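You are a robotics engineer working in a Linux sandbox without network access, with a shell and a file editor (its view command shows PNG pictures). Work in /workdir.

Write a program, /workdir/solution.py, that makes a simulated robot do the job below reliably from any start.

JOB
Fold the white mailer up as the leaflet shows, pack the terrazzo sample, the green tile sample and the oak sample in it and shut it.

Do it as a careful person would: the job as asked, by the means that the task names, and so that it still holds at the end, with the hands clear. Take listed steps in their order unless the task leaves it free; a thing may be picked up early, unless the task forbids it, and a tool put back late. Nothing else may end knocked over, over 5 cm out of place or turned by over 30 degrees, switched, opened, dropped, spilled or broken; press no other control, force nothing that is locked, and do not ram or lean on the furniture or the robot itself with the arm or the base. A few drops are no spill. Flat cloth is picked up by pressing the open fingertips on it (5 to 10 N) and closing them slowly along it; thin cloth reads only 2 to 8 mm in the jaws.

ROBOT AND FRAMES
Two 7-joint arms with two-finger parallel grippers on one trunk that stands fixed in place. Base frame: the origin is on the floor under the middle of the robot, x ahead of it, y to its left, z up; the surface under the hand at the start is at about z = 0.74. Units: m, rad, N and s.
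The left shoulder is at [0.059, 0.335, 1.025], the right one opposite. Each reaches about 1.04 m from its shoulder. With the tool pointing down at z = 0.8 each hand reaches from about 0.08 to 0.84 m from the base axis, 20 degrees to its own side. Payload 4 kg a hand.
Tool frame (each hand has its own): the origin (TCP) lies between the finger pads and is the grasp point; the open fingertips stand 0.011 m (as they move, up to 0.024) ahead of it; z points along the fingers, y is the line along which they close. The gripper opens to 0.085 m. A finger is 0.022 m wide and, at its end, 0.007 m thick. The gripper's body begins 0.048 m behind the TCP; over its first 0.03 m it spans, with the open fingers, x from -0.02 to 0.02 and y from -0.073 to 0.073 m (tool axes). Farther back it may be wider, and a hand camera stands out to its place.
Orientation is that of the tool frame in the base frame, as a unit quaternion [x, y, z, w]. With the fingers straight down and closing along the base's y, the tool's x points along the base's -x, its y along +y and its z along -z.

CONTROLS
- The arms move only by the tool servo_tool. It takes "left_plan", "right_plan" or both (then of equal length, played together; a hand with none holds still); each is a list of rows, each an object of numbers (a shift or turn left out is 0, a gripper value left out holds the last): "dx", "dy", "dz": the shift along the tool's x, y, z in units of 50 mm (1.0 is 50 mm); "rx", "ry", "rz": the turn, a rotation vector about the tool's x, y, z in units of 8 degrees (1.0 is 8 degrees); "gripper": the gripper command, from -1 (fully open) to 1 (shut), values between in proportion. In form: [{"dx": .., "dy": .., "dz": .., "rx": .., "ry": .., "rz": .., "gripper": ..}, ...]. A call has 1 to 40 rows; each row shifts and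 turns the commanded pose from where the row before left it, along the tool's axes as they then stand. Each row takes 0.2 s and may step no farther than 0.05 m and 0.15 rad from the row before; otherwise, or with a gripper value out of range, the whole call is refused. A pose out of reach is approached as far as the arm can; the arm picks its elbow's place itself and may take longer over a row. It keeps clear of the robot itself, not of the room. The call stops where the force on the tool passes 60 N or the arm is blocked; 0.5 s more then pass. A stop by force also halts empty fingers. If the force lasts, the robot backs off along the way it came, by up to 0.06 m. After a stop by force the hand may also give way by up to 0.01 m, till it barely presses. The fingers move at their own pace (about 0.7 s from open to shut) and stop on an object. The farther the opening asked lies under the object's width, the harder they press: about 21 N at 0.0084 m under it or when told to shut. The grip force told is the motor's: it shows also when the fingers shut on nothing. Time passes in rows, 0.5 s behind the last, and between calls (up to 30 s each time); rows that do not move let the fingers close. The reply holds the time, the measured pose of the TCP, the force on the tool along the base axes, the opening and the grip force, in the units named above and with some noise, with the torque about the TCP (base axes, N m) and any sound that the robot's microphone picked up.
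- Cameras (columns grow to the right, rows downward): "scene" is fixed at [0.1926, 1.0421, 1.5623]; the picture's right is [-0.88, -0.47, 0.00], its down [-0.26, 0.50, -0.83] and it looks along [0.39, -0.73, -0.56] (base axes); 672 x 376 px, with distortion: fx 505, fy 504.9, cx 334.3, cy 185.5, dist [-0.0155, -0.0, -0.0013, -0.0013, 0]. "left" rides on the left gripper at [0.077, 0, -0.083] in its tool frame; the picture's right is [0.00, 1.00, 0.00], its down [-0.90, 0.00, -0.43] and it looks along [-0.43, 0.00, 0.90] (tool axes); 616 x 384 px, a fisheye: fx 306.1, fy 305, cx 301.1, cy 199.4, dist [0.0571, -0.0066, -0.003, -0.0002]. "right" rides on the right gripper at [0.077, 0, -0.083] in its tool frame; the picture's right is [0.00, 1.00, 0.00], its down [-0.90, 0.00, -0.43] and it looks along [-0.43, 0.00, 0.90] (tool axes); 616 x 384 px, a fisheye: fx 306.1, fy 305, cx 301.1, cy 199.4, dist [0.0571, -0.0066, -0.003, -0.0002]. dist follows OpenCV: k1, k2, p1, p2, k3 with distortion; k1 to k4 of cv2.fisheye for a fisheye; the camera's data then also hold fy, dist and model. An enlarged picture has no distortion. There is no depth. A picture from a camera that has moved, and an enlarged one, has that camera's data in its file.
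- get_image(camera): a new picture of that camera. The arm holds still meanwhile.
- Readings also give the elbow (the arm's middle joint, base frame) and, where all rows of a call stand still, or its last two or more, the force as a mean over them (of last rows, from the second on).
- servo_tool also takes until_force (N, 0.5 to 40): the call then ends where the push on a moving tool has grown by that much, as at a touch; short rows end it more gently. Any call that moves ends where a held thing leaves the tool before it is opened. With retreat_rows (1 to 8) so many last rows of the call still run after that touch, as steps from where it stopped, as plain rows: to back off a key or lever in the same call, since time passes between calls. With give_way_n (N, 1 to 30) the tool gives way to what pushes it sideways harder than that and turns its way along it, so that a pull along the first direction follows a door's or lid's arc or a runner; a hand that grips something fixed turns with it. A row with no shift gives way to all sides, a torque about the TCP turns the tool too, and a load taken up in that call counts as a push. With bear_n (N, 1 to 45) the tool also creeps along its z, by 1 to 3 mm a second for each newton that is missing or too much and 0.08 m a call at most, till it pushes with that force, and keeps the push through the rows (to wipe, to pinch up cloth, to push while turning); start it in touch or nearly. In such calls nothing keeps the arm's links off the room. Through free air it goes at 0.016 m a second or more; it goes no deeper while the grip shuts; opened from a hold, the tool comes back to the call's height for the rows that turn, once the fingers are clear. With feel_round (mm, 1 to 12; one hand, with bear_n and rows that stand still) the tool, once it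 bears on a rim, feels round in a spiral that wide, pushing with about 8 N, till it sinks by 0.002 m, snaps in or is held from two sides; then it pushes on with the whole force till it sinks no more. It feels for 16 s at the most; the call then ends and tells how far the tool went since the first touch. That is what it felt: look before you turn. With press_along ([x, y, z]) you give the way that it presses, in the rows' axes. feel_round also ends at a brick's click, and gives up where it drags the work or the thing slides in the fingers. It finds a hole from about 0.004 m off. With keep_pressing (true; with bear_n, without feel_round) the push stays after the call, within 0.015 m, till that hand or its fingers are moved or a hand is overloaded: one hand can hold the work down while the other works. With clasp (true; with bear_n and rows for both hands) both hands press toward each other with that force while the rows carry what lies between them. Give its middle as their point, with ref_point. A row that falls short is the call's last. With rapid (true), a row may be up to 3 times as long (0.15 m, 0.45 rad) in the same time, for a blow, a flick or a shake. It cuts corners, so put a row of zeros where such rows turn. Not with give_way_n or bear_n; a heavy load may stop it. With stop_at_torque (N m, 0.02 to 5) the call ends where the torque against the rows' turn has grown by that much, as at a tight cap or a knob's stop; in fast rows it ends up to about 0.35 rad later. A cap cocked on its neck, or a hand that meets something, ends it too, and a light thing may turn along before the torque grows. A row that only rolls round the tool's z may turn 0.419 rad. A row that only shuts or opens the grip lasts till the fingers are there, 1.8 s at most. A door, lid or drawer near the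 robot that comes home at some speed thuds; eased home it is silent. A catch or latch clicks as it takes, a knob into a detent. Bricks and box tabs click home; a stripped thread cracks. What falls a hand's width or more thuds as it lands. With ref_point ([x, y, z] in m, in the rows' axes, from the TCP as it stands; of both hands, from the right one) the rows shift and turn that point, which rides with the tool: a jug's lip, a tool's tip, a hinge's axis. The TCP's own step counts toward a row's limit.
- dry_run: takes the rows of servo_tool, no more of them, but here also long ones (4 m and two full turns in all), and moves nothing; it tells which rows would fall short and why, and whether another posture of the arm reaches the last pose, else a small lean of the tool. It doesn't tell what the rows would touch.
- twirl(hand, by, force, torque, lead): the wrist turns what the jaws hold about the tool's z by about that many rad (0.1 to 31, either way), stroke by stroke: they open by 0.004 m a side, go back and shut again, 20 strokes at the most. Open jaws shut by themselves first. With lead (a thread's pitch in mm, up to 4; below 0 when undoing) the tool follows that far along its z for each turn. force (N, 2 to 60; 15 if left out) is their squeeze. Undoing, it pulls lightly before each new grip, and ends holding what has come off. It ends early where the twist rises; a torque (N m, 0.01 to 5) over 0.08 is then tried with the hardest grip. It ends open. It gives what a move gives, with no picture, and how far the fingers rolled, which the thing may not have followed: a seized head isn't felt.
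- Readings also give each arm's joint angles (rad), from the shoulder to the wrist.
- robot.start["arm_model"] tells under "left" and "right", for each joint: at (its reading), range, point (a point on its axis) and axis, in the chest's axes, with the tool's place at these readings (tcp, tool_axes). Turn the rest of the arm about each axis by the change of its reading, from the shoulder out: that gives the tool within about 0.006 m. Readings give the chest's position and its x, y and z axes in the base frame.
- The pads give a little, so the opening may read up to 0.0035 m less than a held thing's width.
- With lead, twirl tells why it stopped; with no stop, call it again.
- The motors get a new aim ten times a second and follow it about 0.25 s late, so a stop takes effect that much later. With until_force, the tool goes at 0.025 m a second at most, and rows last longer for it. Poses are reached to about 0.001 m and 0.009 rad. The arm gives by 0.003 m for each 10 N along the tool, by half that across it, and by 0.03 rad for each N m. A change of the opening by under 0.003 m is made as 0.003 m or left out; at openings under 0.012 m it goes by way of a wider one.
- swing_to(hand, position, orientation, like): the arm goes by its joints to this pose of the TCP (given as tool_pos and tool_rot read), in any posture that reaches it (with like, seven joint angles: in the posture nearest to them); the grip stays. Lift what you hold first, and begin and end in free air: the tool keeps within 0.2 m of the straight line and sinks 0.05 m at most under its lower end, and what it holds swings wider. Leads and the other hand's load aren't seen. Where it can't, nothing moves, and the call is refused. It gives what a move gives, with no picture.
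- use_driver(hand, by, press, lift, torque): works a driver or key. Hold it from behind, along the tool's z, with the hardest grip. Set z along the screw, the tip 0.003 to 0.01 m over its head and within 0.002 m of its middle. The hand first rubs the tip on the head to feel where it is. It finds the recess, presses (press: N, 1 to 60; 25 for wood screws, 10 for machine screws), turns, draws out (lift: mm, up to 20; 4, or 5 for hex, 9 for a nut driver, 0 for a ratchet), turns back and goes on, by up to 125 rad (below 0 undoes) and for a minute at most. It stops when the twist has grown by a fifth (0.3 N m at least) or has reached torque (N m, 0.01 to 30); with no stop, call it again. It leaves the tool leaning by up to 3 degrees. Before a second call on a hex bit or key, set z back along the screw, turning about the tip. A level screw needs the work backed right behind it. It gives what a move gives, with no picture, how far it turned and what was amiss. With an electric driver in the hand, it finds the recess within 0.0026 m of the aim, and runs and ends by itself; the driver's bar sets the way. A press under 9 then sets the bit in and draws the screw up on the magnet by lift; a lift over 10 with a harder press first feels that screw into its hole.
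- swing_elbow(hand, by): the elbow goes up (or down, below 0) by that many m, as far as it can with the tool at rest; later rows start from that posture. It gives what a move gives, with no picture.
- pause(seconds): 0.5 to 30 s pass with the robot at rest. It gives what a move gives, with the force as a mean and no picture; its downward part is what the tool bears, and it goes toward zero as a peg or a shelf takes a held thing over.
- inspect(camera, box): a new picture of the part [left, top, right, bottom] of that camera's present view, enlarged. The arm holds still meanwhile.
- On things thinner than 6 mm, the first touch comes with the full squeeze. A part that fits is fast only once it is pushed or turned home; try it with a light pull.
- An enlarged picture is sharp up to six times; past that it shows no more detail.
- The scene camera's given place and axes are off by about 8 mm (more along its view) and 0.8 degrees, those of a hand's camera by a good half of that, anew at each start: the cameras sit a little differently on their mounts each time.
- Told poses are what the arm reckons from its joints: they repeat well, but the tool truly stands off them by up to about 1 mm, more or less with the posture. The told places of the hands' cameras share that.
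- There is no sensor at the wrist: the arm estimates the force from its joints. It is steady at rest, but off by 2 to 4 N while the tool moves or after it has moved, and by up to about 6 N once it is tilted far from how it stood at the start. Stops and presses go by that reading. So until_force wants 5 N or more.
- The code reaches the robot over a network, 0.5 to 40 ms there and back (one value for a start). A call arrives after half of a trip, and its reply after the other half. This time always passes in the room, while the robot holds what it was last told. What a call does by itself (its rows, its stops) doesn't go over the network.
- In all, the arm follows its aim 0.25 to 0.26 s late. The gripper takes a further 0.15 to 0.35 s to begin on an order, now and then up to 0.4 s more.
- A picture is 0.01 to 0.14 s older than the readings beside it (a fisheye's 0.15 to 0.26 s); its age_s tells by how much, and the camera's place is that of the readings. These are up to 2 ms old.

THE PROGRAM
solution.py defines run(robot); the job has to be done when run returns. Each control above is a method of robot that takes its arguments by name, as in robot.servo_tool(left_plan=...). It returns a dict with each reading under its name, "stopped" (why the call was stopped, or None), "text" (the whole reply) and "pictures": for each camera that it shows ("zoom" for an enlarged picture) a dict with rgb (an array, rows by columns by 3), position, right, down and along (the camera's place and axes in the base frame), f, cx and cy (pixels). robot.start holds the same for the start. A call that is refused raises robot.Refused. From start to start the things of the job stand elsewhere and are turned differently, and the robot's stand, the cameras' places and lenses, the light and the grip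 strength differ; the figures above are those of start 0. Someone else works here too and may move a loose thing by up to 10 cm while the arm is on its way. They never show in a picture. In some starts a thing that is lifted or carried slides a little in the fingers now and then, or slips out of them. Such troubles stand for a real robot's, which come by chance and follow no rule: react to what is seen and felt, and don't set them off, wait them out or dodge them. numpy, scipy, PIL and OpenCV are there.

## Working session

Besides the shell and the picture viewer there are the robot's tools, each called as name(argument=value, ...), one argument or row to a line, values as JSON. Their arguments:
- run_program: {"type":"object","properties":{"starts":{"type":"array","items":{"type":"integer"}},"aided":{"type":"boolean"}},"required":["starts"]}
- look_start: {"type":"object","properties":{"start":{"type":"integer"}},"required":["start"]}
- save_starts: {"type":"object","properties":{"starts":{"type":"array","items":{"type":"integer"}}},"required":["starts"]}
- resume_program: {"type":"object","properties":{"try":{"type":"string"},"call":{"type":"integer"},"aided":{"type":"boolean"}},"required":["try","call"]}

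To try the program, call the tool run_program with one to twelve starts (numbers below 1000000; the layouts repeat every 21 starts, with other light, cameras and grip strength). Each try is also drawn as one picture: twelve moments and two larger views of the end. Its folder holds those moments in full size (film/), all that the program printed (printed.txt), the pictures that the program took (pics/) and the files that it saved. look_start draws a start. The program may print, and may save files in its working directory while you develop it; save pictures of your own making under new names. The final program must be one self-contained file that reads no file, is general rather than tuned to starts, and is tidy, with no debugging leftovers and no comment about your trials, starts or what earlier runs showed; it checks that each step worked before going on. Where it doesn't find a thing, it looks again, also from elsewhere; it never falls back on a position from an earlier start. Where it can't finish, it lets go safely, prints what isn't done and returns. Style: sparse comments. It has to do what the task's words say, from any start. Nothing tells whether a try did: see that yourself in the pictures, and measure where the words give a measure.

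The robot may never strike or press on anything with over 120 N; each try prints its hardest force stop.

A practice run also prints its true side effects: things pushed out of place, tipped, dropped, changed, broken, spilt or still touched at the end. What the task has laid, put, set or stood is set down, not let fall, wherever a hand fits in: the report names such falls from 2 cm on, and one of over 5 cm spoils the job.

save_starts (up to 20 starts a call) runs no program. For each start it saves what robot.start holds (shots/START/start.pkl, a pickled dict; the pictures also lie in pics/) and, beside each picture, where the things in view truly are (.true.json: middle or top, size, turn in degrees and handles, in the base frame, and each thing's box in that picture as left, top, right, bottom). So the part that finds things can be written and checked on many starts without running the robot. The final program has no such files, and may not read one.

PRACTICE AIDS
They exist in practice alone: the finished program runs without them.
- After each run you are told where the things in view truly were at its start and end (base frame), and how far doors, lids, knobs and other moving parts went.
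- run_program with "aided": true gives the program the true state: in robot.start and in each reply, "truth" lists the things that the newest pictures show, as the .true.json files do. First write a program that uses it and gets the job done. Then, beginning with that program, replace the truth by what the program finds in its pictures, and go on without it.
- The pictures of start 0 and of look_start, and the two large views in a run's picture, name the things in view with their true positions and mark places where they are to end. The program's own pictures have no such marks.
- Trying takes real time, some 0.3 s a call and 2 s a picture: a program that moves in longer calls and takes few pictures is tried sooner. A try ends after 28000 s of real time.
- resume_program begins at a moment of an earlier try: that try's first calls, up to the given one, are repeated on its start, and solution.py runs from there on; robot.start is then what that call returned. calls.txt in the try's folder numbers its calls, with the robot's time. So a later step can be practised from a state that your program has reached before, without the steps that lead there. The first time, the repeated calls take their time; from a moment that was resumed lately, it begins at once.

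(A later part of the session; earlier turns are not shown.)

```bash
cd /workdir; cat src/g_job.py
```

```text
# ---------------------------------------------------------------- the job

STACK = vec(0, -4)
PROBE = tip_at((*STACK, 0), axes(-EZ, -EY))


def over_box(x, y, z, opening=0):
    return tip_at((x, y, z), axes(-EZ, -EX), opening)


class Job(Folder):
    """goal is the mailer's place for the work. samples holds the places of those that are not packed yet."""

    def __init__(self, robot):
        super().__init__(robot)
        self.edge, self.goal, self.samples = None, None, dict.fromkeys(SAMPLES)

    def flat(self):
        return self.angles['front'] < 15

    def in_place(self):
        return self.M.near(self.goal, *((10, 3) if self.flat() else (45, 12)))

    def first_look(self):
        """The mailer is to lie square to the table's edge, with its front wall over it."""
        for side in HAND:
            self.rig.swing(side, AHEAD(OVERVIEWS[0].mirrored(side)))
        for pose in OVERVIEWS:
            views = self.views_from(AHEAD, LOOKING_BACK, pose)
            self.edge = table_edge(views)
            if self.edge and self.eyes.blank(views, calibrate=True):
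                self.goal = Place(np.clip(480, self.edge + 62, self.edge + 85), 0, -90, TABLE_Z)
                self.record('first', views)  #dev
                return
        self.record('lost', views)  #dev
        raise Trouble("the blank or the table's edge was not found")

    def survey(self):
        """A sample that shows in none of the views may be covered; it is then sought where it last lay."""
        views = []
        for pose in OVERVIEWS:
            views += self.views_from(AHEAD, pose)
            mailer = self.eyes.blank(views) if self.flat() else self.shape()
            if not mailer:
                continue
            self.M, found = mailer.place, []
            for name, size in SAMPLES.items():
                place = name in self.samples and self.eyes.sample(name, views, mailer.polygons() + found)
                if place:
                    self.samples[name] = place
                    found.append(place.world(oblong(*size)))
            self.record('survey', views)  #dev
            if len(found) == len(self.samples):
                return
        if not mailer or not all(self.samples.values()):
            self.record('lost', views)  #dev
            raise Trouble('the blank or a sample was not found')

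    def calibrate(self):
        close_by = tip_at((140, 90, 190), axes(-EZ, EY), 85), LOOKS[1].shifted(0, 0, -40), LOOKS[0]
        views = self.views_from(self.M, *close_by)
        blank = self.eyes.blank(views, calibrate=True)
        self.M = blank.place if blank else self.M
        self.record('calibrated', views)  #dev
        return blank

    def drag(self, ways, confirm=False):
        """Presses the fingertips on a thing and takes it along, if they do find it there."""
        def over(pose, up):
            return pose.backed(up * .7).shifted(0, 0, up * .3)

        self.rig.move({side: [over(way[0], 220), over(way[0], 100)] for side, way in ways.items()})
        self.rig.approach({side: over(way[0], 6) for side, way in ways.items()}, slack=14)
        self.rig.move({side: [pressing(way[0], side, 14)] for side, way in ways.items()}, pace=4)
        self.feel('pressed')  #dev
        if not all(map(self.rig.bears, ways)):
            raise Trouble('the fingertips felt nothing')
        if confirm:
            self.confirm(self.eyes.views())
        self.rig.move({side: [pressing(pose, side, 14) for pose in way] for side, way in ways.items()}, pace=12)
        self.feel('dragged')  #dev
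        self.rig.move({side: [way[-1].shifted(0, 0, 5), over(way[-1], 220)] for side, way in ways.items()})

    def along(self, points, height, side):
        """Fingertip poses on a level face; the hand leans where it would not reach upright."""
        far = max(from_shoulder(points, side), key=np.linalg.norm)
        lean = np.degrees(np.arcsin(np.clip((np.linalg.norm(far) - 660) / 325, 0, .62)))
        R = axes(lifted(unit(far)) * sin(lean) - EZ * cos(lean), EX if self.flat() else -side * EY)
        return [resting(*point[:2], R, 0, TABLE_Z + height) for point in points]

    def slide(self, stroke):
        if self.flat():
            across = turn(EZ, -90 - stroke[0].toward(stroke[-1], .5).yaw) @ (100 * EX)
            ways = {side: self.along([place.world(MIDDLE * EY + side * across) for place in stroke], CARD, side)
                    for side in HAND}
        else:
            ways = {side: [place(hold.mirrored(side)) for place in stroke] for side in HAND for hold in
                    [ON_WALL if self.shape().latched(side) else ON_BASE if self.curled(side) else ON_FLAP]}
        self.drag(ways, confirm=True)
        self.M = stroke[-1]

    def next_move(self):
        """The next slide or drag toward a good layout, or None."""
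        mailer = self.shape()
        if self.in_place():
            swept, names = [], [name for name in self.samples if not lies_well(name, self.samples, mailer)]
            if not names:
                return None
        else:
            strokes, swept, names = plan_slide(mailer, self.goal, self.samples)
            if not names:
                return lambda: self.slide(strokes[0])
        name, goal = plan_drag(names, self.samples, self.goal if swept else self.M, mailer.polygons(), swept, self.edge)
        start, side = self.samples[name].o, side_of(self.samples[name].o)
        print('drag', name, start, goal.o)  #dev
        return lambda: self.drag({side: self.along([start, goal.o], SAMPLES[name][2], side)})

    def arrange(self):
        """Brings the mailer to its place, and the samples out of the way but within reach."""
        for _ in range(30):
            self.survey()
            if self.flat() and not self.next_move() and not self.calibrate():
                continue
            move = self.next_move()
            if not move:
                self.both(HOME)
                return
            self.attempt(move)
            if not self.flat():
                self.look()
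        raise Trouble('the mailer and the samples could not be laid out')

    def attempt(self, action):
        try:
            action()
        except Trouble as trouble:
            print(f'Backing off: {trouble}.')
            self.withdraw()

    def achieve(self, action, done, tries=4):
        """Repeats an action, which is told how often it has failed, till it is seen to have worked."""
        for failures in range(tries):
            if self.samples and (failures or not self.in_place()):
                self.arrange()
            self.attempt(lambda: action(failures))
            self.look()
            if done():
                return
            print('NOT DONE', failures)  #dev
        raise Trouble(f'{tries} tries did not work')

    def stack(self):
        return CARD + sum(size[2] for name, size in SAMPLES.items() if name not in self.samples)

    def take(self, name, side):
        place, width, mailer = self.samples[name], SAMPLES[name][1], self.shape()
        grip = grip_on(name, place, mailer).opened(85)
        lean = turn(np.cross(lifted(from_shoulder(grip.p, side)), EZ), 13)
        self.rig.go(side, tip_at(grip.tip() + 240 * EZ, lean @ grip.R, 85), grip.shifted(0, 0, 80))
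        views = self.eyes.views([side])
        seen = self.eyes.sample(name, views, mailer.polygons()) or place
        self.record('hover', views)  #dev
        if not seen.near(place, 15, 15, 180):
            raise Trouble(f'the {name} sample has moved')
        grip = grip_on(name, seen, mailer).opened(width + 26)
        self.rig.go(side, grip.shifted(0, 0, 30), pace=15)
        self.rig.approach({side: grip}, slack=2)
        grip = grip.opened(width - 9)
        self.rig.go(side, *[grip] * 6)
        print('grip', self.rig.pose(side).opening, self.rig.read(side, 'grip_force'))  #dev
        if not self.rig.holds(side, 3) or self.rig.holds(side, 15):
            raise Trouble(f'the fingers missed the {name} sample')
        return grip

    def put_in(self, name, side):
        """Carries a sample round the lid, low over the table, and sets it on the stack."""
        grip, width, low = self.take(name, side), SAMPLES[name][1], max(25, self.stack() + 7)

        def at(x, z, opening=width - 9):
            return self.placed(side, over_box(x, STACK[1], z, width).opened(opening))

        outward = side * max(300 - side * self.M.local(grip.p)[0], 0) * self.M.R @ EX
        way = [grip, grip.shifted(0, 0, 30), grip.shifted(*outward).shifted(0, 0, 30), at(300, 36)]
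        try:
            self.rig.go(side, *way, pace=20, carrying=True)
            self.confirm(self.eyes.views([-side]))
            way += at(220, 90), at(0, 90)
            self.rig.go(side, *way[-2:], way[-1], at(0, low + 30), pace=20, carrying=True)
            self.rig.approach({side: at(0, low)}, slack=10, carrying=True)
        except Trouble:
            x = side * self.M.local(self.rig.pose(side).p)[0]
            print('slip at', x, self.rig.pose(side).opening)  #dev
            if self.rig.holds(side, 3):
                self.rig.go(side, *reversed(way if x < 20 else way[:-1]), pace=15, carrying=True)
            elif x < 150:
                self.lay_flat(name, side)
            raise
        self.note('down')  #dev
        self.lift_out(side, width)

    def lay_flat(self, name, side):
        """A sample that leans on a wall from inside is laid down. If it leans from outside, the box is drawn away."""
        width, low = SAMPLES[name][1], max(25, self.stack() + 4)

        def at(x, z, opening=width - 9):
            return self.placed(side, over_box(x, -2, z, width).opened(opening))

        self.withdraw([side])
        self.look()
        self.rig.go(side, at(60, 160, 69), at(60, 105, 69))
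        self.rig.approach({side: at(60, 48, 69)}, slack=60)
        self.rig.go(side, *[self.rig.aim[side].opened(width - 9)] * 6)
        self.note('regrip')  #dev
        if self.rig.holds(side, 3):
            self.rig.go(side, at(56, 52), at(-8, 52), at(-4, 44), at(8, max(low, 33)), at(14, low), pace=4)
            self.note('laid')  #dev
        self.lift_out(side, width)
        if not self.stack_grew(name):
            self.go(-side, over_box(55, -4, 160), over_box(55, -4, 58))
            self.go(-side, over_box(165, -4, 58), over_box(150, -4, 58), over_box(150, -4, 160), pace=8)
            self.M = self.M.moved(-side * 90, 0)

    def lift_out(self, side, width):
        free = self.rig.aim[side].opened(width + 7)
        self.rig.go(side, *[free] * 4)
        self.rig.go(side, free.shifted(0, 0, 100), pace=10)
        self.go(side, HOME)

    def stack_grew(self, name):
        """Feels whether the sample's top is where it should be."""
        self.go(1, PROBE.shifted(0, 0, 130), PROBE.shifted(0, 0, 80))
        self.rig.approach({1: self.M(PROBE.shifted(0, 0, self.stack()))}, slack=80)
        top = self.M.local(self.rig.pose(1).tip())[2]
        self.feel('stack %.1f' % top)  #dev
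        self.go(1, PROBE.shifted(0, 0, 130), HOME)
        return abs(top - self.stack() - SAMPLES[name][2]) < 5

    def centre(self, name):
        """A sample that lies against a wall would be in the way of the lid's flaps."""
        top = self.stack() + SAMPLES[name][2]
        for x in 45, 35, 55:
            view, = self.views_from(self.M, over_box(x, 0, 200), sides=[1])
            self.go(1, HOME)
            middle = self.eyes.packed(name, view, self.M, top)
            self.record('top', [view])  #dev
            if middle is None:
                continue
            if (abs(middle - STACK) < (15, 11)).all():
                return
            way = [self.M(resting(*(STACK + share * (middle - STACK)), ON_WALL.R, 0, top)) for share in (.5, -.5)]
            self.attempt(lambda: self.drag({1: way, -1: [self.placed(-1, ON_WALL)] * 2}))
            self.look()

    def pack(self, name):
        self.arrange()
        self.achieve(lambda _: self.put_in(name, side_of(self.samples[name].o)), lambda: self.stack_grew(name), tries=6)
        self.centre(name)
        del self.samples[name]

    def steps(self):
        """What is to be done, in the leaflet's order."""
        def step(action, done, *sides):
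            return lambda: self.achieve(lambda failures: action(*sides, failures), lambda: done(*sides))

        yield 'find the blank', self.first_look
        yield 'make room', self.arrange
        yield 'raise the front wall', step(self.raise_front, lambda: self.angles['front'] > 70)
        yield 'raise the back wall', step(self.raise_back, lambda: self.angles['back'] > 68)
        for side, hand in HAND.items():
            yield f'fold the {hand} ears in', step(self.fold_ears, lambda side: not self.open_ears(side), side)
        for side, hand in HAND.items():
            yield f'raise the {hand} wall', step(self.raise_side, self.raised, side)
            yield f'latch the {hand} wall', step(self.latch_side, lambda side: self.shape().latched(side), side)
            if side > 0:
                yield 'lay the lid back', step(self.lay_lid_back, lambda: self.angles['lid'] < -12)
        for name in SAMPLES:
            yield f'pack the {name} sample', lambda name=name: self.pack(name)
        yield 'fold the wings in', step(self.fold_wings, self.wings_in)
        yield 'shut the lid', step(self.shut_lid, lambda: self.angles['lid'] > 83)


def run(robot):
    job = Job(robot)
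    steps = list(job.steps())
    for index, (_, step) in enumerate(steps):
        print('==', _)  #dev
        try:
            step()
        except (Trouble, robot.Refused) as trouble:
            print(f'Stopped: {trouble}. Not done:', ', '.join(task for task, _ in steps[index:]))
            with suppress(robot.Refused):
                job.withdraw()
            return
    print('The mailer is folded, packed and shut.')
```

```bash
cd /workdir; cat src/e_moves.py src/f_steps.py
```

```text
# ---------------------------------------------------------------- hands and eyes on the mailer

GIVE, SPLAY = 0.58, 0.14  # mm per N of push: the arm gives along it, and would slide away from its shoulder


def lowest(pose):
    return min((pose.p + pose.R @ vec(x, y, reach(pose.opening)))[2]
               for x in (-11, 11) for y in (-pose.opening / 2 - 5, pose.opening / 2 + 5))


def resting(x, y, R, opening, height=CARD):
    """The pose in which the fingertips just touch a level face."""
    pose = tip_at((x, y, height), R, opening)
    return pose.shifted(0, 0, height - lowest(pose))


def pressing(pose, side, force):
    """The aim (base frame) that makes a resting hand push straight down."""
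    return pose.shifted(*(-force * (GIVE * EZ + SPLAY * lifted(unit(from_shoulder(pose.p, side))))))


def hooked(edge, outward, R, opening, finger, depth):
    """The pose in which a finger's inner face lies behind a panel's edge and overlaps it by depth."""
    steep = finger * R[:, 1] @ outward > 0
    return tip_at(edge + depth * (R[:, 2] if steep else -outward), R, opening, finger)


AHEAD = Place(0, 0, -90, TABLE_Z)
LOOKING_BACK = tip_at((200, 600, 320), axes(-EZ, EY), 85)
OVERVIEWS = [tip_at((210, 490, 440), axes((0, .14, -1), -EY), 85),
             tip_at((340, 560, 380), axes((.1, .35, -1), -EY), 85),
             tip_at((150, 450, 380), axes((-.1, -.1, -1), -EY), 85)]
HOME = tip_at((200, -40, 210), axes(-EZ, -EY), 85)
LOOKS = [tip_at((230, 10, 240), axes((-sin(40), 0, -cos(40)), -EY), 85),
         tip_at((130, -30, 235), axes((-.25, .14, -1), -EY), 85)]
ON_FLAP = resting(200, 0, axes((-.2, 0, -1), -EY), 0)
ON_BASE = resting(20, 2, axes((-.05, .27, -1), -EY), 0)
ON_WALL = resting(87.5, -15, axes((-.3, 0, -1), -EY), 0, 72.3)
BACKSTOP = tip_at((25, 64, 35), axes((-.72, -.33, -.6), EY))


class Bench:
    """M is the mailer's place and angles are those of its creases, as last seen.

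    changed holds the least, the likely and the greatest angle of each crease that was worked since then.
    Poses on the mailer are given for the right hand, in the mailer's frame.
    """

    def __init__(self, robot):
        self.rig = Rig(robot)
        self.eyes = Eyes(self.rig)
        self.M, self.angles, self.changed = None, dict.fromkeys(list(PANELS)[1:], 0), {}

    def shape(self):
        return Shape(self.M, self.angles)

    def placed(self, side, pose):
        return self.M(pose.mirrored(side))

    def go(self, side, *poses, **options):
        self.rig.go(side, *[self.placed(side, pose) for pose in poses], **options)

    def hover(self, side, *poses, **options):
        """Goes through free air to where a fine move begins."""
        self.go(side, *poses, **options)
        self.rig.settle(side)

    def both(self, *poses, **options):
        self.rig.move({side: [self.placed(side, pose) for pose in poses] for side in HAND}, **options)

    def views_from(self, place, *poses, sides=HAND):
        views = []
        for pose in poses:
            with suppress(Trouble):
                self.rig.move({side: [place(pose.mirrored(side))] for side in sides})
            views += self.eyes.views(sides)
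        return views

    def look(self, sides=HAND):
        """Finds the mailer's place and angles anew, and brings the hands home."""
        self.withdraw(list(filter(self.rig.wrist_flipped, sides)))
        ranges = {name: (angle - 12, angle + 12) for name in ('front', 'back') for angle in [self.angles[name]]
                  if angle > 30 and not self.shape().latched(1)}
        if self.angles['back'] > 30:
            ranges['lid'] = self.angles['lid'] - 15, self.angles['lid'] + 15
        ranges.update({name: (low, high) for name, (low, _, high) in self.changed.items()})
        guess = self.shape().bent({name: likely for name, (_, likely, _) in self.changed.items()})
        views = []
        for shift in (0, 0, 0), (50, -20, 100):
            views += self.views_from(self.M, *[pose.shifted(*shift) for pose in LOOKS], sides=sides)
            shape, match = find(views, guess, ranges)
            if match > .2:
                self.M, self.angles, self.changed = shape.place, shape.angles, {}
                self.record('look %.2f' % match, views, guess=guess, ranges=ranges)  #dev
                with suppress(Trouble):
                    self.rig.move({side: [self.placed(side, HOME)] for side in sides})
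                return
        self.record('lost %.2f' % match, views, guess=guess, ranges=ranges)  #dev
        raise Trouble('the mailer was not found')

    def confirm(self, views):
        """Checks that the mailer is still where it was seen."""
        seen, match = find(views, self.shape(), {})
        self.record('confirm %.2f %.0f %.1f' % (match, seen.support(views), seen.place.distance(self.M)), views)  #dev
        if match > .3 and not seen.place.near(self.M, 12, 6):
            raise Trouble('the mailer has moved')

    def withdraw(self, sides=HAND):
        """Lets go of whatever the hands hold or touch, and lifts them clear."""
        ways = {}
        for side in sides:
            self.rig.settle(side)
            free = self.rig.pose(side)
            free = free.opened(min(free.opening + 25, 85))
            back = free.backed(70)
            out = from_shoulder(back.p, side)
            inward = -unit(out) * max(np.linalg.norm(out) - 600, 0)
            ways[side] = [free] * 5, [back], [back.shifted(*inward, max(TABLE_Z + 340 - back.tip()[2], 0))]
        for leg in range(3):
            for side in sides:
                with suppress(Trouble):
                    self.rig.go(side, *ways[side][leg], pace=15)
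        for side in sides:
            self.rig.swing(side, AHEAD(OVERVIEWS[0].mirrored(side)))

    def press(self, side, pose, force, above=130):
        self.go(side, pose.backed(above) if above > 5 else pose.shifted(0, 0, above))
        self.rig.approach({side: self.placed(side, pose.shifted(0, 0, min(above, 5)))})
        self.rig.settle(side)
        self.rig.go(side, pressing(self.placed(side, pose), side, force), pace=5)

    def release(self, side, pose):
        self.go(side, pose.shifted(0, 0, 4), pace=6)
        self.go(side, pose.backed(130), HOME)

    @contextmanager
    def holding(self, side, pose, force):
        self.press(side, pose, force)
        self.confirm(self.eyes.views([-side]))
        yield
        self.release(side, pose)

    @contextmanager
    def backing(self):
        """The left hand stands behind the box."""
        way = [HOME, BACKSTOP.shifted(170, 30, 110), BACKSTOP.shifted(90, 30, 20), BACKSTOP.shifted(0, 12, 0)]
        self.hover(-1, *way)
        self.go(-1, BACKSTOP, pace=4)
        yield
        self.go(-1, *way[::-1])

    def pinch(self, *sides):
        self.rig.move({side: [self.rig.aim[side].opened(0)] * 6 for side in sides})
        if not all(self.rig.holds(side, CARD / 2) for side in sides):
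            raise Trouble('the fingers missed the card')


# ---------------------------------------------------------------- folding

EARS = {-1: 'front ear', 1: 'back ear'}
LATCHED = {'outer': 90, 'top': 92, 'inner': 88, 'front ear': 90, 'back ear': 90}
WINGS_IN = {('wing', side): (-25, 85, 110) for side in HAND}
ASTRIDE = axes((0, sin(24), -cos(24)), -EY)


class Folder(Bench):
    """The folds. Card springs back, so each is taken well past its angle and held there for a while."""

    def raise_front(self, failures):
        R, start = axes((-.3, sin(25), -cos(25)), -EX), max(self.angles['front'] - 5, 0)

        def at(a, out=0):
            outward = vec(0, -cos(a), sin(a))
            return hooked(on_panel('front', {'front': a}, 55, -120.3) + out * outward, outward, R, 40, -1, 12)

        with self.holding(-1, resting(20, 30, axes((-.2, 0, -1), EY), 0), 30):
            self.go(1, at(start, 8).shifted(0, 0, 100))
            self.rig.approach({1: self.M(at(start, 8))})
            self.changed = {'front': (0, 85, 110), **{('front ear', side): (-40, -15, 20) for side in HAND}}
            self.go(1, *[at(a, -4) for a in sweep(start, max(start, 30), 10)], pace=5)
            self.go(1, *[at(a) for a in sweep(max(start, 40), 152, 7)], pace=8)
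            self.note('front')  #dev
            self.rig.pause(8 + 6 * failures)
            self.go(1, *[at(a) for a in sweep(145, 75, 10)], at(72).shifted(0, 0, 70), HOME, pace=20)

    def lift_back(self, preload):
        """Starts the back wall's fold by friction on the slanted edge of a wing."""
        n, start = unit((20.5, 59.5, 0)), max(self.angles['back'] - 3, 0)
        R = axes(-EZ * cos(6) - n * sin(6), np.cross(n, EZ))

        def at(a, out):
            edge = on_panel('back', {'back': a}, *(vec(105, 205.1, 0) + out * n)[:2])
            return tip_at(edge + min(out, 0) * .22 * EZ, R, 85, np.sign(R[:, 1] @ n))

        self.hover(1, at(start, 7).shifted(-60, -60, 70), at(start, 7).shifted(0, 0, 25), at(start, 7).shifted(0, 0, 6))
        self.changed = {'back': (0, 45, 75)}
        self.go(1, at(start, 7), at(start, -preload), pace=3)
        self.go(1, *[at(a, np.interp(a, [36, 65], [-preload, -2])) for a in sweep(start + 3, 108, 3)], pace=10)
        self.note('108')  #dev
        self.rig.pause(3)
        self.go(1, *[at(a, -2) for a in sweep(100, 40, 10)], at(36, 25), at(36, 25).shifted(30, 0, 80))

    @staticmethod
    def behind_wing(a, out=0):
        R, outward = axes((-.25, -.15, -1), EX), vec(0, cos(a), sin(a))
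        edge = on_panel('back', {'back': a}, np.interp(a, [105, 135], [103, 94]), 210) + out * outward
        return hooked(edge, outward, R, 85, np.sign(R[1, 1]), np.interp(a, [40, 105, 145], [25, 16, 56]))

    def raise_back(self, failures):
        on_base, at = resting(20, -23, axes((0, .2, -1), -EY), 0), self.behind_wing
        self.press(-1, on_base, 35)
        self.confirm(self.eyes.views([1]))
        for preload in 7, 9, 11:
            if self.angles['back'] < 22:
                self.lift_back(preload)
                self.look([1])
        if self.angles['back'] < 22:
            raise Trouble('the back wall did not lift')
        # The holding hand stays just over the card, or the lid's weight would tip the blank over.
        self.go(-1, on_base.shifted(0, 0, 3), pace=5)
        self.press(-1, ON_FLAP, 40, 3)
        start = self.angles['back'] - 10
        self.hover(1, at(start, 20).shifted(20, -60, 110), at(start, 20).shifted(0, 0, 50), at(start, 14))
        self.changed = {'back': (0, 80, 110)}
        self.go(1, *[at(a) for a in sweep(start, 150, 5)], pace=15)
        self.note('back')  #dev
        self.rig.pause(8 + 6 * failures)
        self.go(1, *[at(a) for a in sweep(145, 65, 8)], at(62).shifted(100, 0, 0), HOME, pace=25)
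        self.release(-1, ON_FLAP)

    def open_ears(self, side):
        return [end for end, ear in EARS.items() if self.angles[ear, side] < 72]

    def fold_ears(self, side, failures):
        """The push is low, or it would tip the wall inward and jam the ear on the base."""
        R = axes((-sin(52), 0, -cos(52)), -EY)
        with self.holding(-side, ON_FLAP, 40):
            for end in self.open_ears(side):
                start, *way = (tip_at((x, end * y, 11.5), R) for x, y in (
                    (128, 90), (128, 66), (124, 48), (112, 33), (97, 24), (80, 21), (66, 22.5)))
                self.hover(side, start.shifted(55, 0, 45), start.shifted(10, 0, 8))
                self.changed[EARS[end], side] = -30, 87, 120
                self.go(side, start, *way, pace=6)
                self.note('ear')  #dev
                self.rig.pause(8 + 6 * failures)
                self.go(side, way[-2], way[-3].shifted(10, 0, 0), way[-3].shifted(70, 0, 45), pace=12)
            self.go(side, HOME)

    def curl_side(self, side, preload):
        """Bends the inner wall up by friction on its edge, so that a finger fits under it."""
        def at(a, out):
            lean = np.interp(a, [15, 60], [4, 25])
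            R = axes((-sin(lean), 0, -cos(lean)), -EY)
            return tip_at((169.1 + (67.4 + out) * cos(a), -25, (67.4 + out) * sin(a) - .7), R, 60, np.sign(R[0, 1]))

        start = max(self.angles['inner', side] - 6, 0)
        self.hover(side, at(start, 9).shifted(0, 0, 60), at(start, 9).shifted(0, 0, 6))
        self.changed = {('inner', side): (0, 30, 70)}
        self.go(side, at(start, 9), at(start, -preload), pace=3)
        self.note('preload')  #dev
        arc = [a for a in (2, 4, 7, *sweep(11, 68, 4)) if a > start]
        self.go(side, *[at(a, np.interp(a, [20, 50], [-preload, -4])) for a in arc], pace=10)
        self.note('curled')  #dev
        self.rig.pause(2)
        self.go(side, *[at(a, -3) for a in sweep(62, 34, 7)], at(30, 25), at(30, 25).shifted(0, 0, 80))

    def curled(self, side):
        return on_panel(('inner', side), self.angles, side * 236.5, 0)[2] > 22

    def hook_side(self, side):
        R = axes((-sin(42), 0, -cos(42)), -EY)
        outer, top, inner = (self.angles[part, side] for part in ('outer', 'top', 'inner'))

        def at(a, out=0):
            angles = {('outer', 1): a, ('top', 1): top, ('inner', 1): inner}
            outward = vec(cos(a + top + inner), 0, sin(a + top + inner))
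            edge = on_panel(('inner', 1), angles, 236.5 + out, -20)
            return hooked(edge, outward, R, 48, np.sign(R[0, 1]), np.interp(a - outer, [0, 20], [16, 24]))

        self.hover(side, at(outer, 25).shifted(0, 0, 50), at(outer, 25).shifted(0, 0, -9))
        self.go(side, at(outer, 3))
        self.changed = {('outer', side): (0, 40, 80), ('inner', side): (0, 30, 70)}
        self.note('hook')  #dev
        self.go(side, *[at(a, -2 * (a < 32)) for a in sweep(outer, 96, 4)], pace=10)
        self.note('side')  #dev
        self.rig.pause(3)
        self.go(side, *[at(a) for a in sweep(90, 35, 10)], at(28, 45), at(28, 45).shifted(20, 0, 60), HOME)

    def raised(self, side):
        return self.angles['outer', side] > 28

    def raise_side(self, side, _=0):
        with self.holding(-side, ON_BASE, 25):
            for preload in 5, 6, 7:
                if not self.curled(side):
                    self.curl_side(side, preload)
                    self.look([side])
            if self.curled(side):
                self.hook_side(side)

    def straighten_walls(self, more):
        before, at = tip_at((30, -90, 50), axes((0, .3, -1), -EY)), self.behind_wing
        self.hover(1, before.shifted(0, 0, 60), before)
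        self.go(1, before.shifted(0, 28 + more, 0), pace=5)
        self.go(1, before, before.shifted(0, 0, 100))
        self.hover(1, at(60, 30).shifted(0, -100, 80), at(60, 30).shifted(0, 0, 50), at(60, 30))
        self.go(1, *[at(a) for a in sweep(60, 98 + more, 5)], pace=15)
        self.go(1, *[at(a) for a in sweep(95, 75, 5)], at(72, 40), HOME, pace=20)

    def roll_side(self, side):
        """Rolls the inner wall over the ears, and ends with the fingers astride both walls."""
        def at(x, z, opening=60):
            return tip_at((x, 18, z), ASTRIDE, opening, -np.sign(ASTRIDE[0, 1]))

        def leaning(a):
            Q, crease, pose = turn(EY, 90 - a), vec(SIDE_X, 0, CARD / 2), at(44, 62, 56)
            return Pose(crease + Q @ (pose.p - crease), Q @ pose.R, pose.opening)

        outer, top, inner = (self.angles[part, side] for part in ('outer', 'top', 'inner'))
        self.changed = {('outer', side): (0, outer, 95), ('top', side): (0, top, 70), ('inner', side): (0, inner, 120)}
        if top + inner < 80:
            self.hover(side, at(235, 190), at(235, 64))
            self.go(side, at(200, 59), at(160, 82), at(125, 102), at(100, 112), pace=10)
            if not self.rig.bears(-side):
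                raise Trouble('the mailer slid from under the holding hand')
            self.go(side, at(75, 112), at(55, 99), at(46, 82), at(44, 66, 55), pace=10)
        else:
            self.hover(side, leaning(outer - 5).backed(70))
            self.go(side, *[leaning(a) for a in sweep(outer - 5, 90, 5)], pace=8)
        self.go(side, at(47, 52, 52), at(52, 40, 46), pace=6)
        self.go(side, *[tip_at((96 - w / 2, 18, np.interp(w, [12, 43], [26, 39])), ASTRIDE, w)
                        for w in sweep(43, 13.5, 3.2)], pace=3)
        self.changed = {('outer', side): (20, 70, 95), ('top', side): (35, 50, 70), ('inner', side): (60, 80, 120)}

    def seat_tab(self, side):
        """The palm pushes the tab into its slot, and a click tells. A hard pinch would brake it."""
        def at(z, opening, x=90.0):
            return tip_at((x, 18, z), ASTRIDE, opening)

        clicks = self.rig.clicks
        for opening in 8.5, 7, 9.2, 5:
            self.go(side, at(17, self.rig.aim[side].opening), *[at(17, 13.5)] * 4, pace=4)
            self.go(side, *[at(17, opening)] * 7)
            x = side * self.M.local(self.rig.pose(side).tip())[0]
            with suppress(Trouble):
                for force in 32, 40, 47:
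                    if self.rig.clicks == clicks:
                        self.rig.go(side, pressing(self.placed(side, at(12, opening, x)), side, force), pace=3)
                        self.note('o%.1f F%d g%.0f' % (opening, force, self.rig.read(side, 'grip_force')))  #dev
            if self.rig.clicks > clicks:
                break
        self.rig.go(side, *[self.rig.aim[side].opened(13.5)] * 12)
        self.note('loose')  #dev
        self.go(side, at(14, 13.5, x), *[at(14, 40, x)] * 4, pace=5)
        self.go(side, at(150, 40, x).shifted(0, -30, 0), HOME)
        return self.rig.clicks > clicks

    def latch_side(self, side, failures):
        first = not self.shape().latched(-side)
        if not self.raised(side):
            self.raise_side(side)
            self.look()
        with self.holding(-side, *((ON_FLAP, 40) if first else (ON_WALL, 15))):
            if first:
                self.straighten_walls(3 * failures)
                self.note('straight')  #dev
            self.roll_side(side)
            if self.seat_tab(side):
                self.angles.update({(part, side): angle for part, angle in LATCHED.items()}, front=89, back=89)
                self.changed = {}

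    def bend_by_tuck(self, side, point, R, gape, lid, tuck, dwell):
        """Takes the tuck flap from its side, turns it and the lid to these angles and lets them spring back."""
        def at(angles, opening):
            angles = {**self.angles, 'lid': angles[0], 'tuck': angles[1]}
            return riding(tip_at((*point, CARD / 2), R, opening), 'tuck', angles)

        start, end = vec(self.angles['lid'], self.angles['tuck']), vec(lid, tuck)
        rest = start + .62 * (end - start - np.clip(end - start, -12, 12))
        self.hover(side, at(start, gape).backed(70))
        self.go(side, at(start, gape), pace=15)
        self.pinch(side)
        self.go(side, *[at(angles, 0) for angles in np.linspace(start, end, 20)], pace=10)
        self.note('bent')  #dev
        self.rig.pause(dwell)
        self.go(side, *[at(angles, 0) for angles in np.linspace(end, rest, 10)], pace=10)
        self.go(side, *[at(rest, 30)] * 4, at(rest, 30).backed(70), HOME)

    def lay_lid_back(self, failures):
        """An upright lid is in the way of the hands, and its wing in that of the second side wall."""
        with self.holding(1, ON_WALL, 15):
            self.changed = {'lid': (-45, -20, 15)}
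            self.bend_by_tuck(-1, (52, 250), axes((-cos(20), -sin(20), 0), EY), 60, -45 - 5 * failures, 0, 4)

    def wings_in(self):
        return self.angles['lid'] > 15 and all(self.angles['wing', side] > 77 for side in HAND)

    def fold_wings(self, failures):
        """Folds both wings in and carries the lid forward by them, till the side walls hold them."""
        def at(lid, wing, opening=0, out=0):
            pose = tip_at((117 + out, 183 + out / 5, CARD / 2), axes((-sin(8), -cos(8), 0), -EX), opening)
            return riding(pose, ('wing', 1), {'back': self.angles['back'], 'lid': lid, ('wing', 1): wing})

        def each(path, **options):
            self.rig.move({side: [self.placed(side, pose) for pose in path(self.angles['wing', side])]
                           for side in HAND}, **options)

        lid, low = self.angles['lid'], 50 + failures
        each(lambda wing: [at(lid, wing, 40, 75 * cos(wing)).backed(70 * sin(wing))], pace=20)
        self.rig.settle(*HAND)
        each(lambda wing: [at(lid, wing, 40)], pace=20)
        self.changed = {'lid': (-30, 25, 70), **WINGS_IN}
        self.pinch(*HAND)
        each(lambda wing: [at(lid * (1 - t), wing + (94 - wing) * t) for t in np.linspace(0, 1, 17)], pace=10)
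        self.note('wings')  #dev
        self.both(*[at(a, np.interp(a, [20, 40], [94, 91])) for a in sweep(0, low, 3)], pace=10)
        self.note('lowered')  #dev
        self.rig.pause(8 + 6 * failures)
        self.both(*[at(a, 91) for a in sweep(low, 38, 3)], *[at(38, 90, 16)] * 4)
        self.both(at(38, 90, 16).backed(40), pace=10)
        self.both(at(38, 90, 16).backed(40).shifted(60, 0, 50))
        self.withdraw()

    @staticmethod
    def on_corner(lid, tuck, clear=0):
        """One finger lies on the tuck flap, the other is clear of the lid by that many degrees."""
        angles = {'back': 90, 'lid': lid, 'tuck': tuck}
        p = on_panel('tuck', angles, 15, 260)
        q = min((on_panel('lid', angles, 15, y) for y in range(130, 220)),
                key=lambda point: abs(np.linalg.norm(point - p) - 46))
        R = turn(EX, clear) @ axes(np.cross(q - p, EX), -EX)
        return tip_at(p, R, 46, -np.sign(R[1, 1]))

    @staticmethod
    def on_lid(a, lean=0, opening=70):
        R = axes((0, sin(lean), -cos(lean)), -EX)
        return tip_at(on_panel('lid', {'back': 90, 'lid': a}, 15, 171), R, opening, np.sign(R[1, 1]))

    def feed_tuck(self, bend):
        """Squeezes the tuck flap toward the lid and lowers both till it is behind the front wall."""
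        at, lid, tuck = self.on_corner, self.angles['back'] + self.angles['lid'] - 90, self.angles['tuck']
        self.hover(1, at(lid, tuck, 12).backed(70), at(lid, tuck, 12).backed(15))
        self.go(1, *[at(lid + (46 - lid) * t, tuck + (bend - tuck) * t, 12 - 12 * t ** 3)
                     for t in np.linspace(0, 1, 16)], pace=4)
        self.note('squeezed')  #dev
        self.go(1, *[at(a, np.interp(a, [54, 65], [bend, 122])) for a in sweep(46, 65, 2)], pace=4)
        self.note('entered')  #dev
        lean = np.degrees(np.arcsin(at(65, 122).R[1, 2]))
        self.go(1, *[self.on_lid(65 + 10 * t, lean * (1 - t), 46 + 24 * t) for t in np.linspace(0, 1, 8)], pace=4)
        self.note('opened')  #dev

    def fold_tuck(self):
        """Also opens the lid again where the flap has missed the box."""
        with self.backing():
            self.changed = {'lid': (-20, 28, 70), 'tuck': (0, 49, 90), **WINGS_IN}
            self.bend_by_tuck(1, (58, 265), axes(-EX, -EY), 26 if self.angles['lid'] > 48 else 60,
                              min(self.angles['lid'], 28), 92, 8)

    def shut_lid(self, failures):
        tucked = self.angles['lid'] > 56 and self.angles['tuck'] > 80 and self.wings_in()
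        if self.angles['lid'] <= 48 and not self.wings_in():
            self.fold_wings(failures)
            self.look()
        if not tucked and (self.angles['tuck'] < 38 or self.angles['lid'] > 48):
            self.fold_tuck()
            self.look()
        if not tucked and (self.angles['tuck'] < 30 or self.angles['lid'] > 53 or not self.wings_in()):
            raise Trouble('the flaps are not ready to go in')
        with self.backing():
            self.changed = {'lid': (0, 91, 100), 'tuck': (30, 89, 110), **WINGS_IN}
            if tucked:
                self.hover(1, self.on_lid(60).shifted(0, 0, 60))
            else:
                self.feed_tuck(126 + 3 * failures)
            self.go(1, *[self.on_lid(a) for a in sweep(75, 97 + failures, 3)], pace=4)
            self.note('pressed')  #dev
            self.rig.pause(10)
            self.go(1, self.on_lid(90).shifted(0, 0, 30), pace=5)
            self.go(1, HOME)
```

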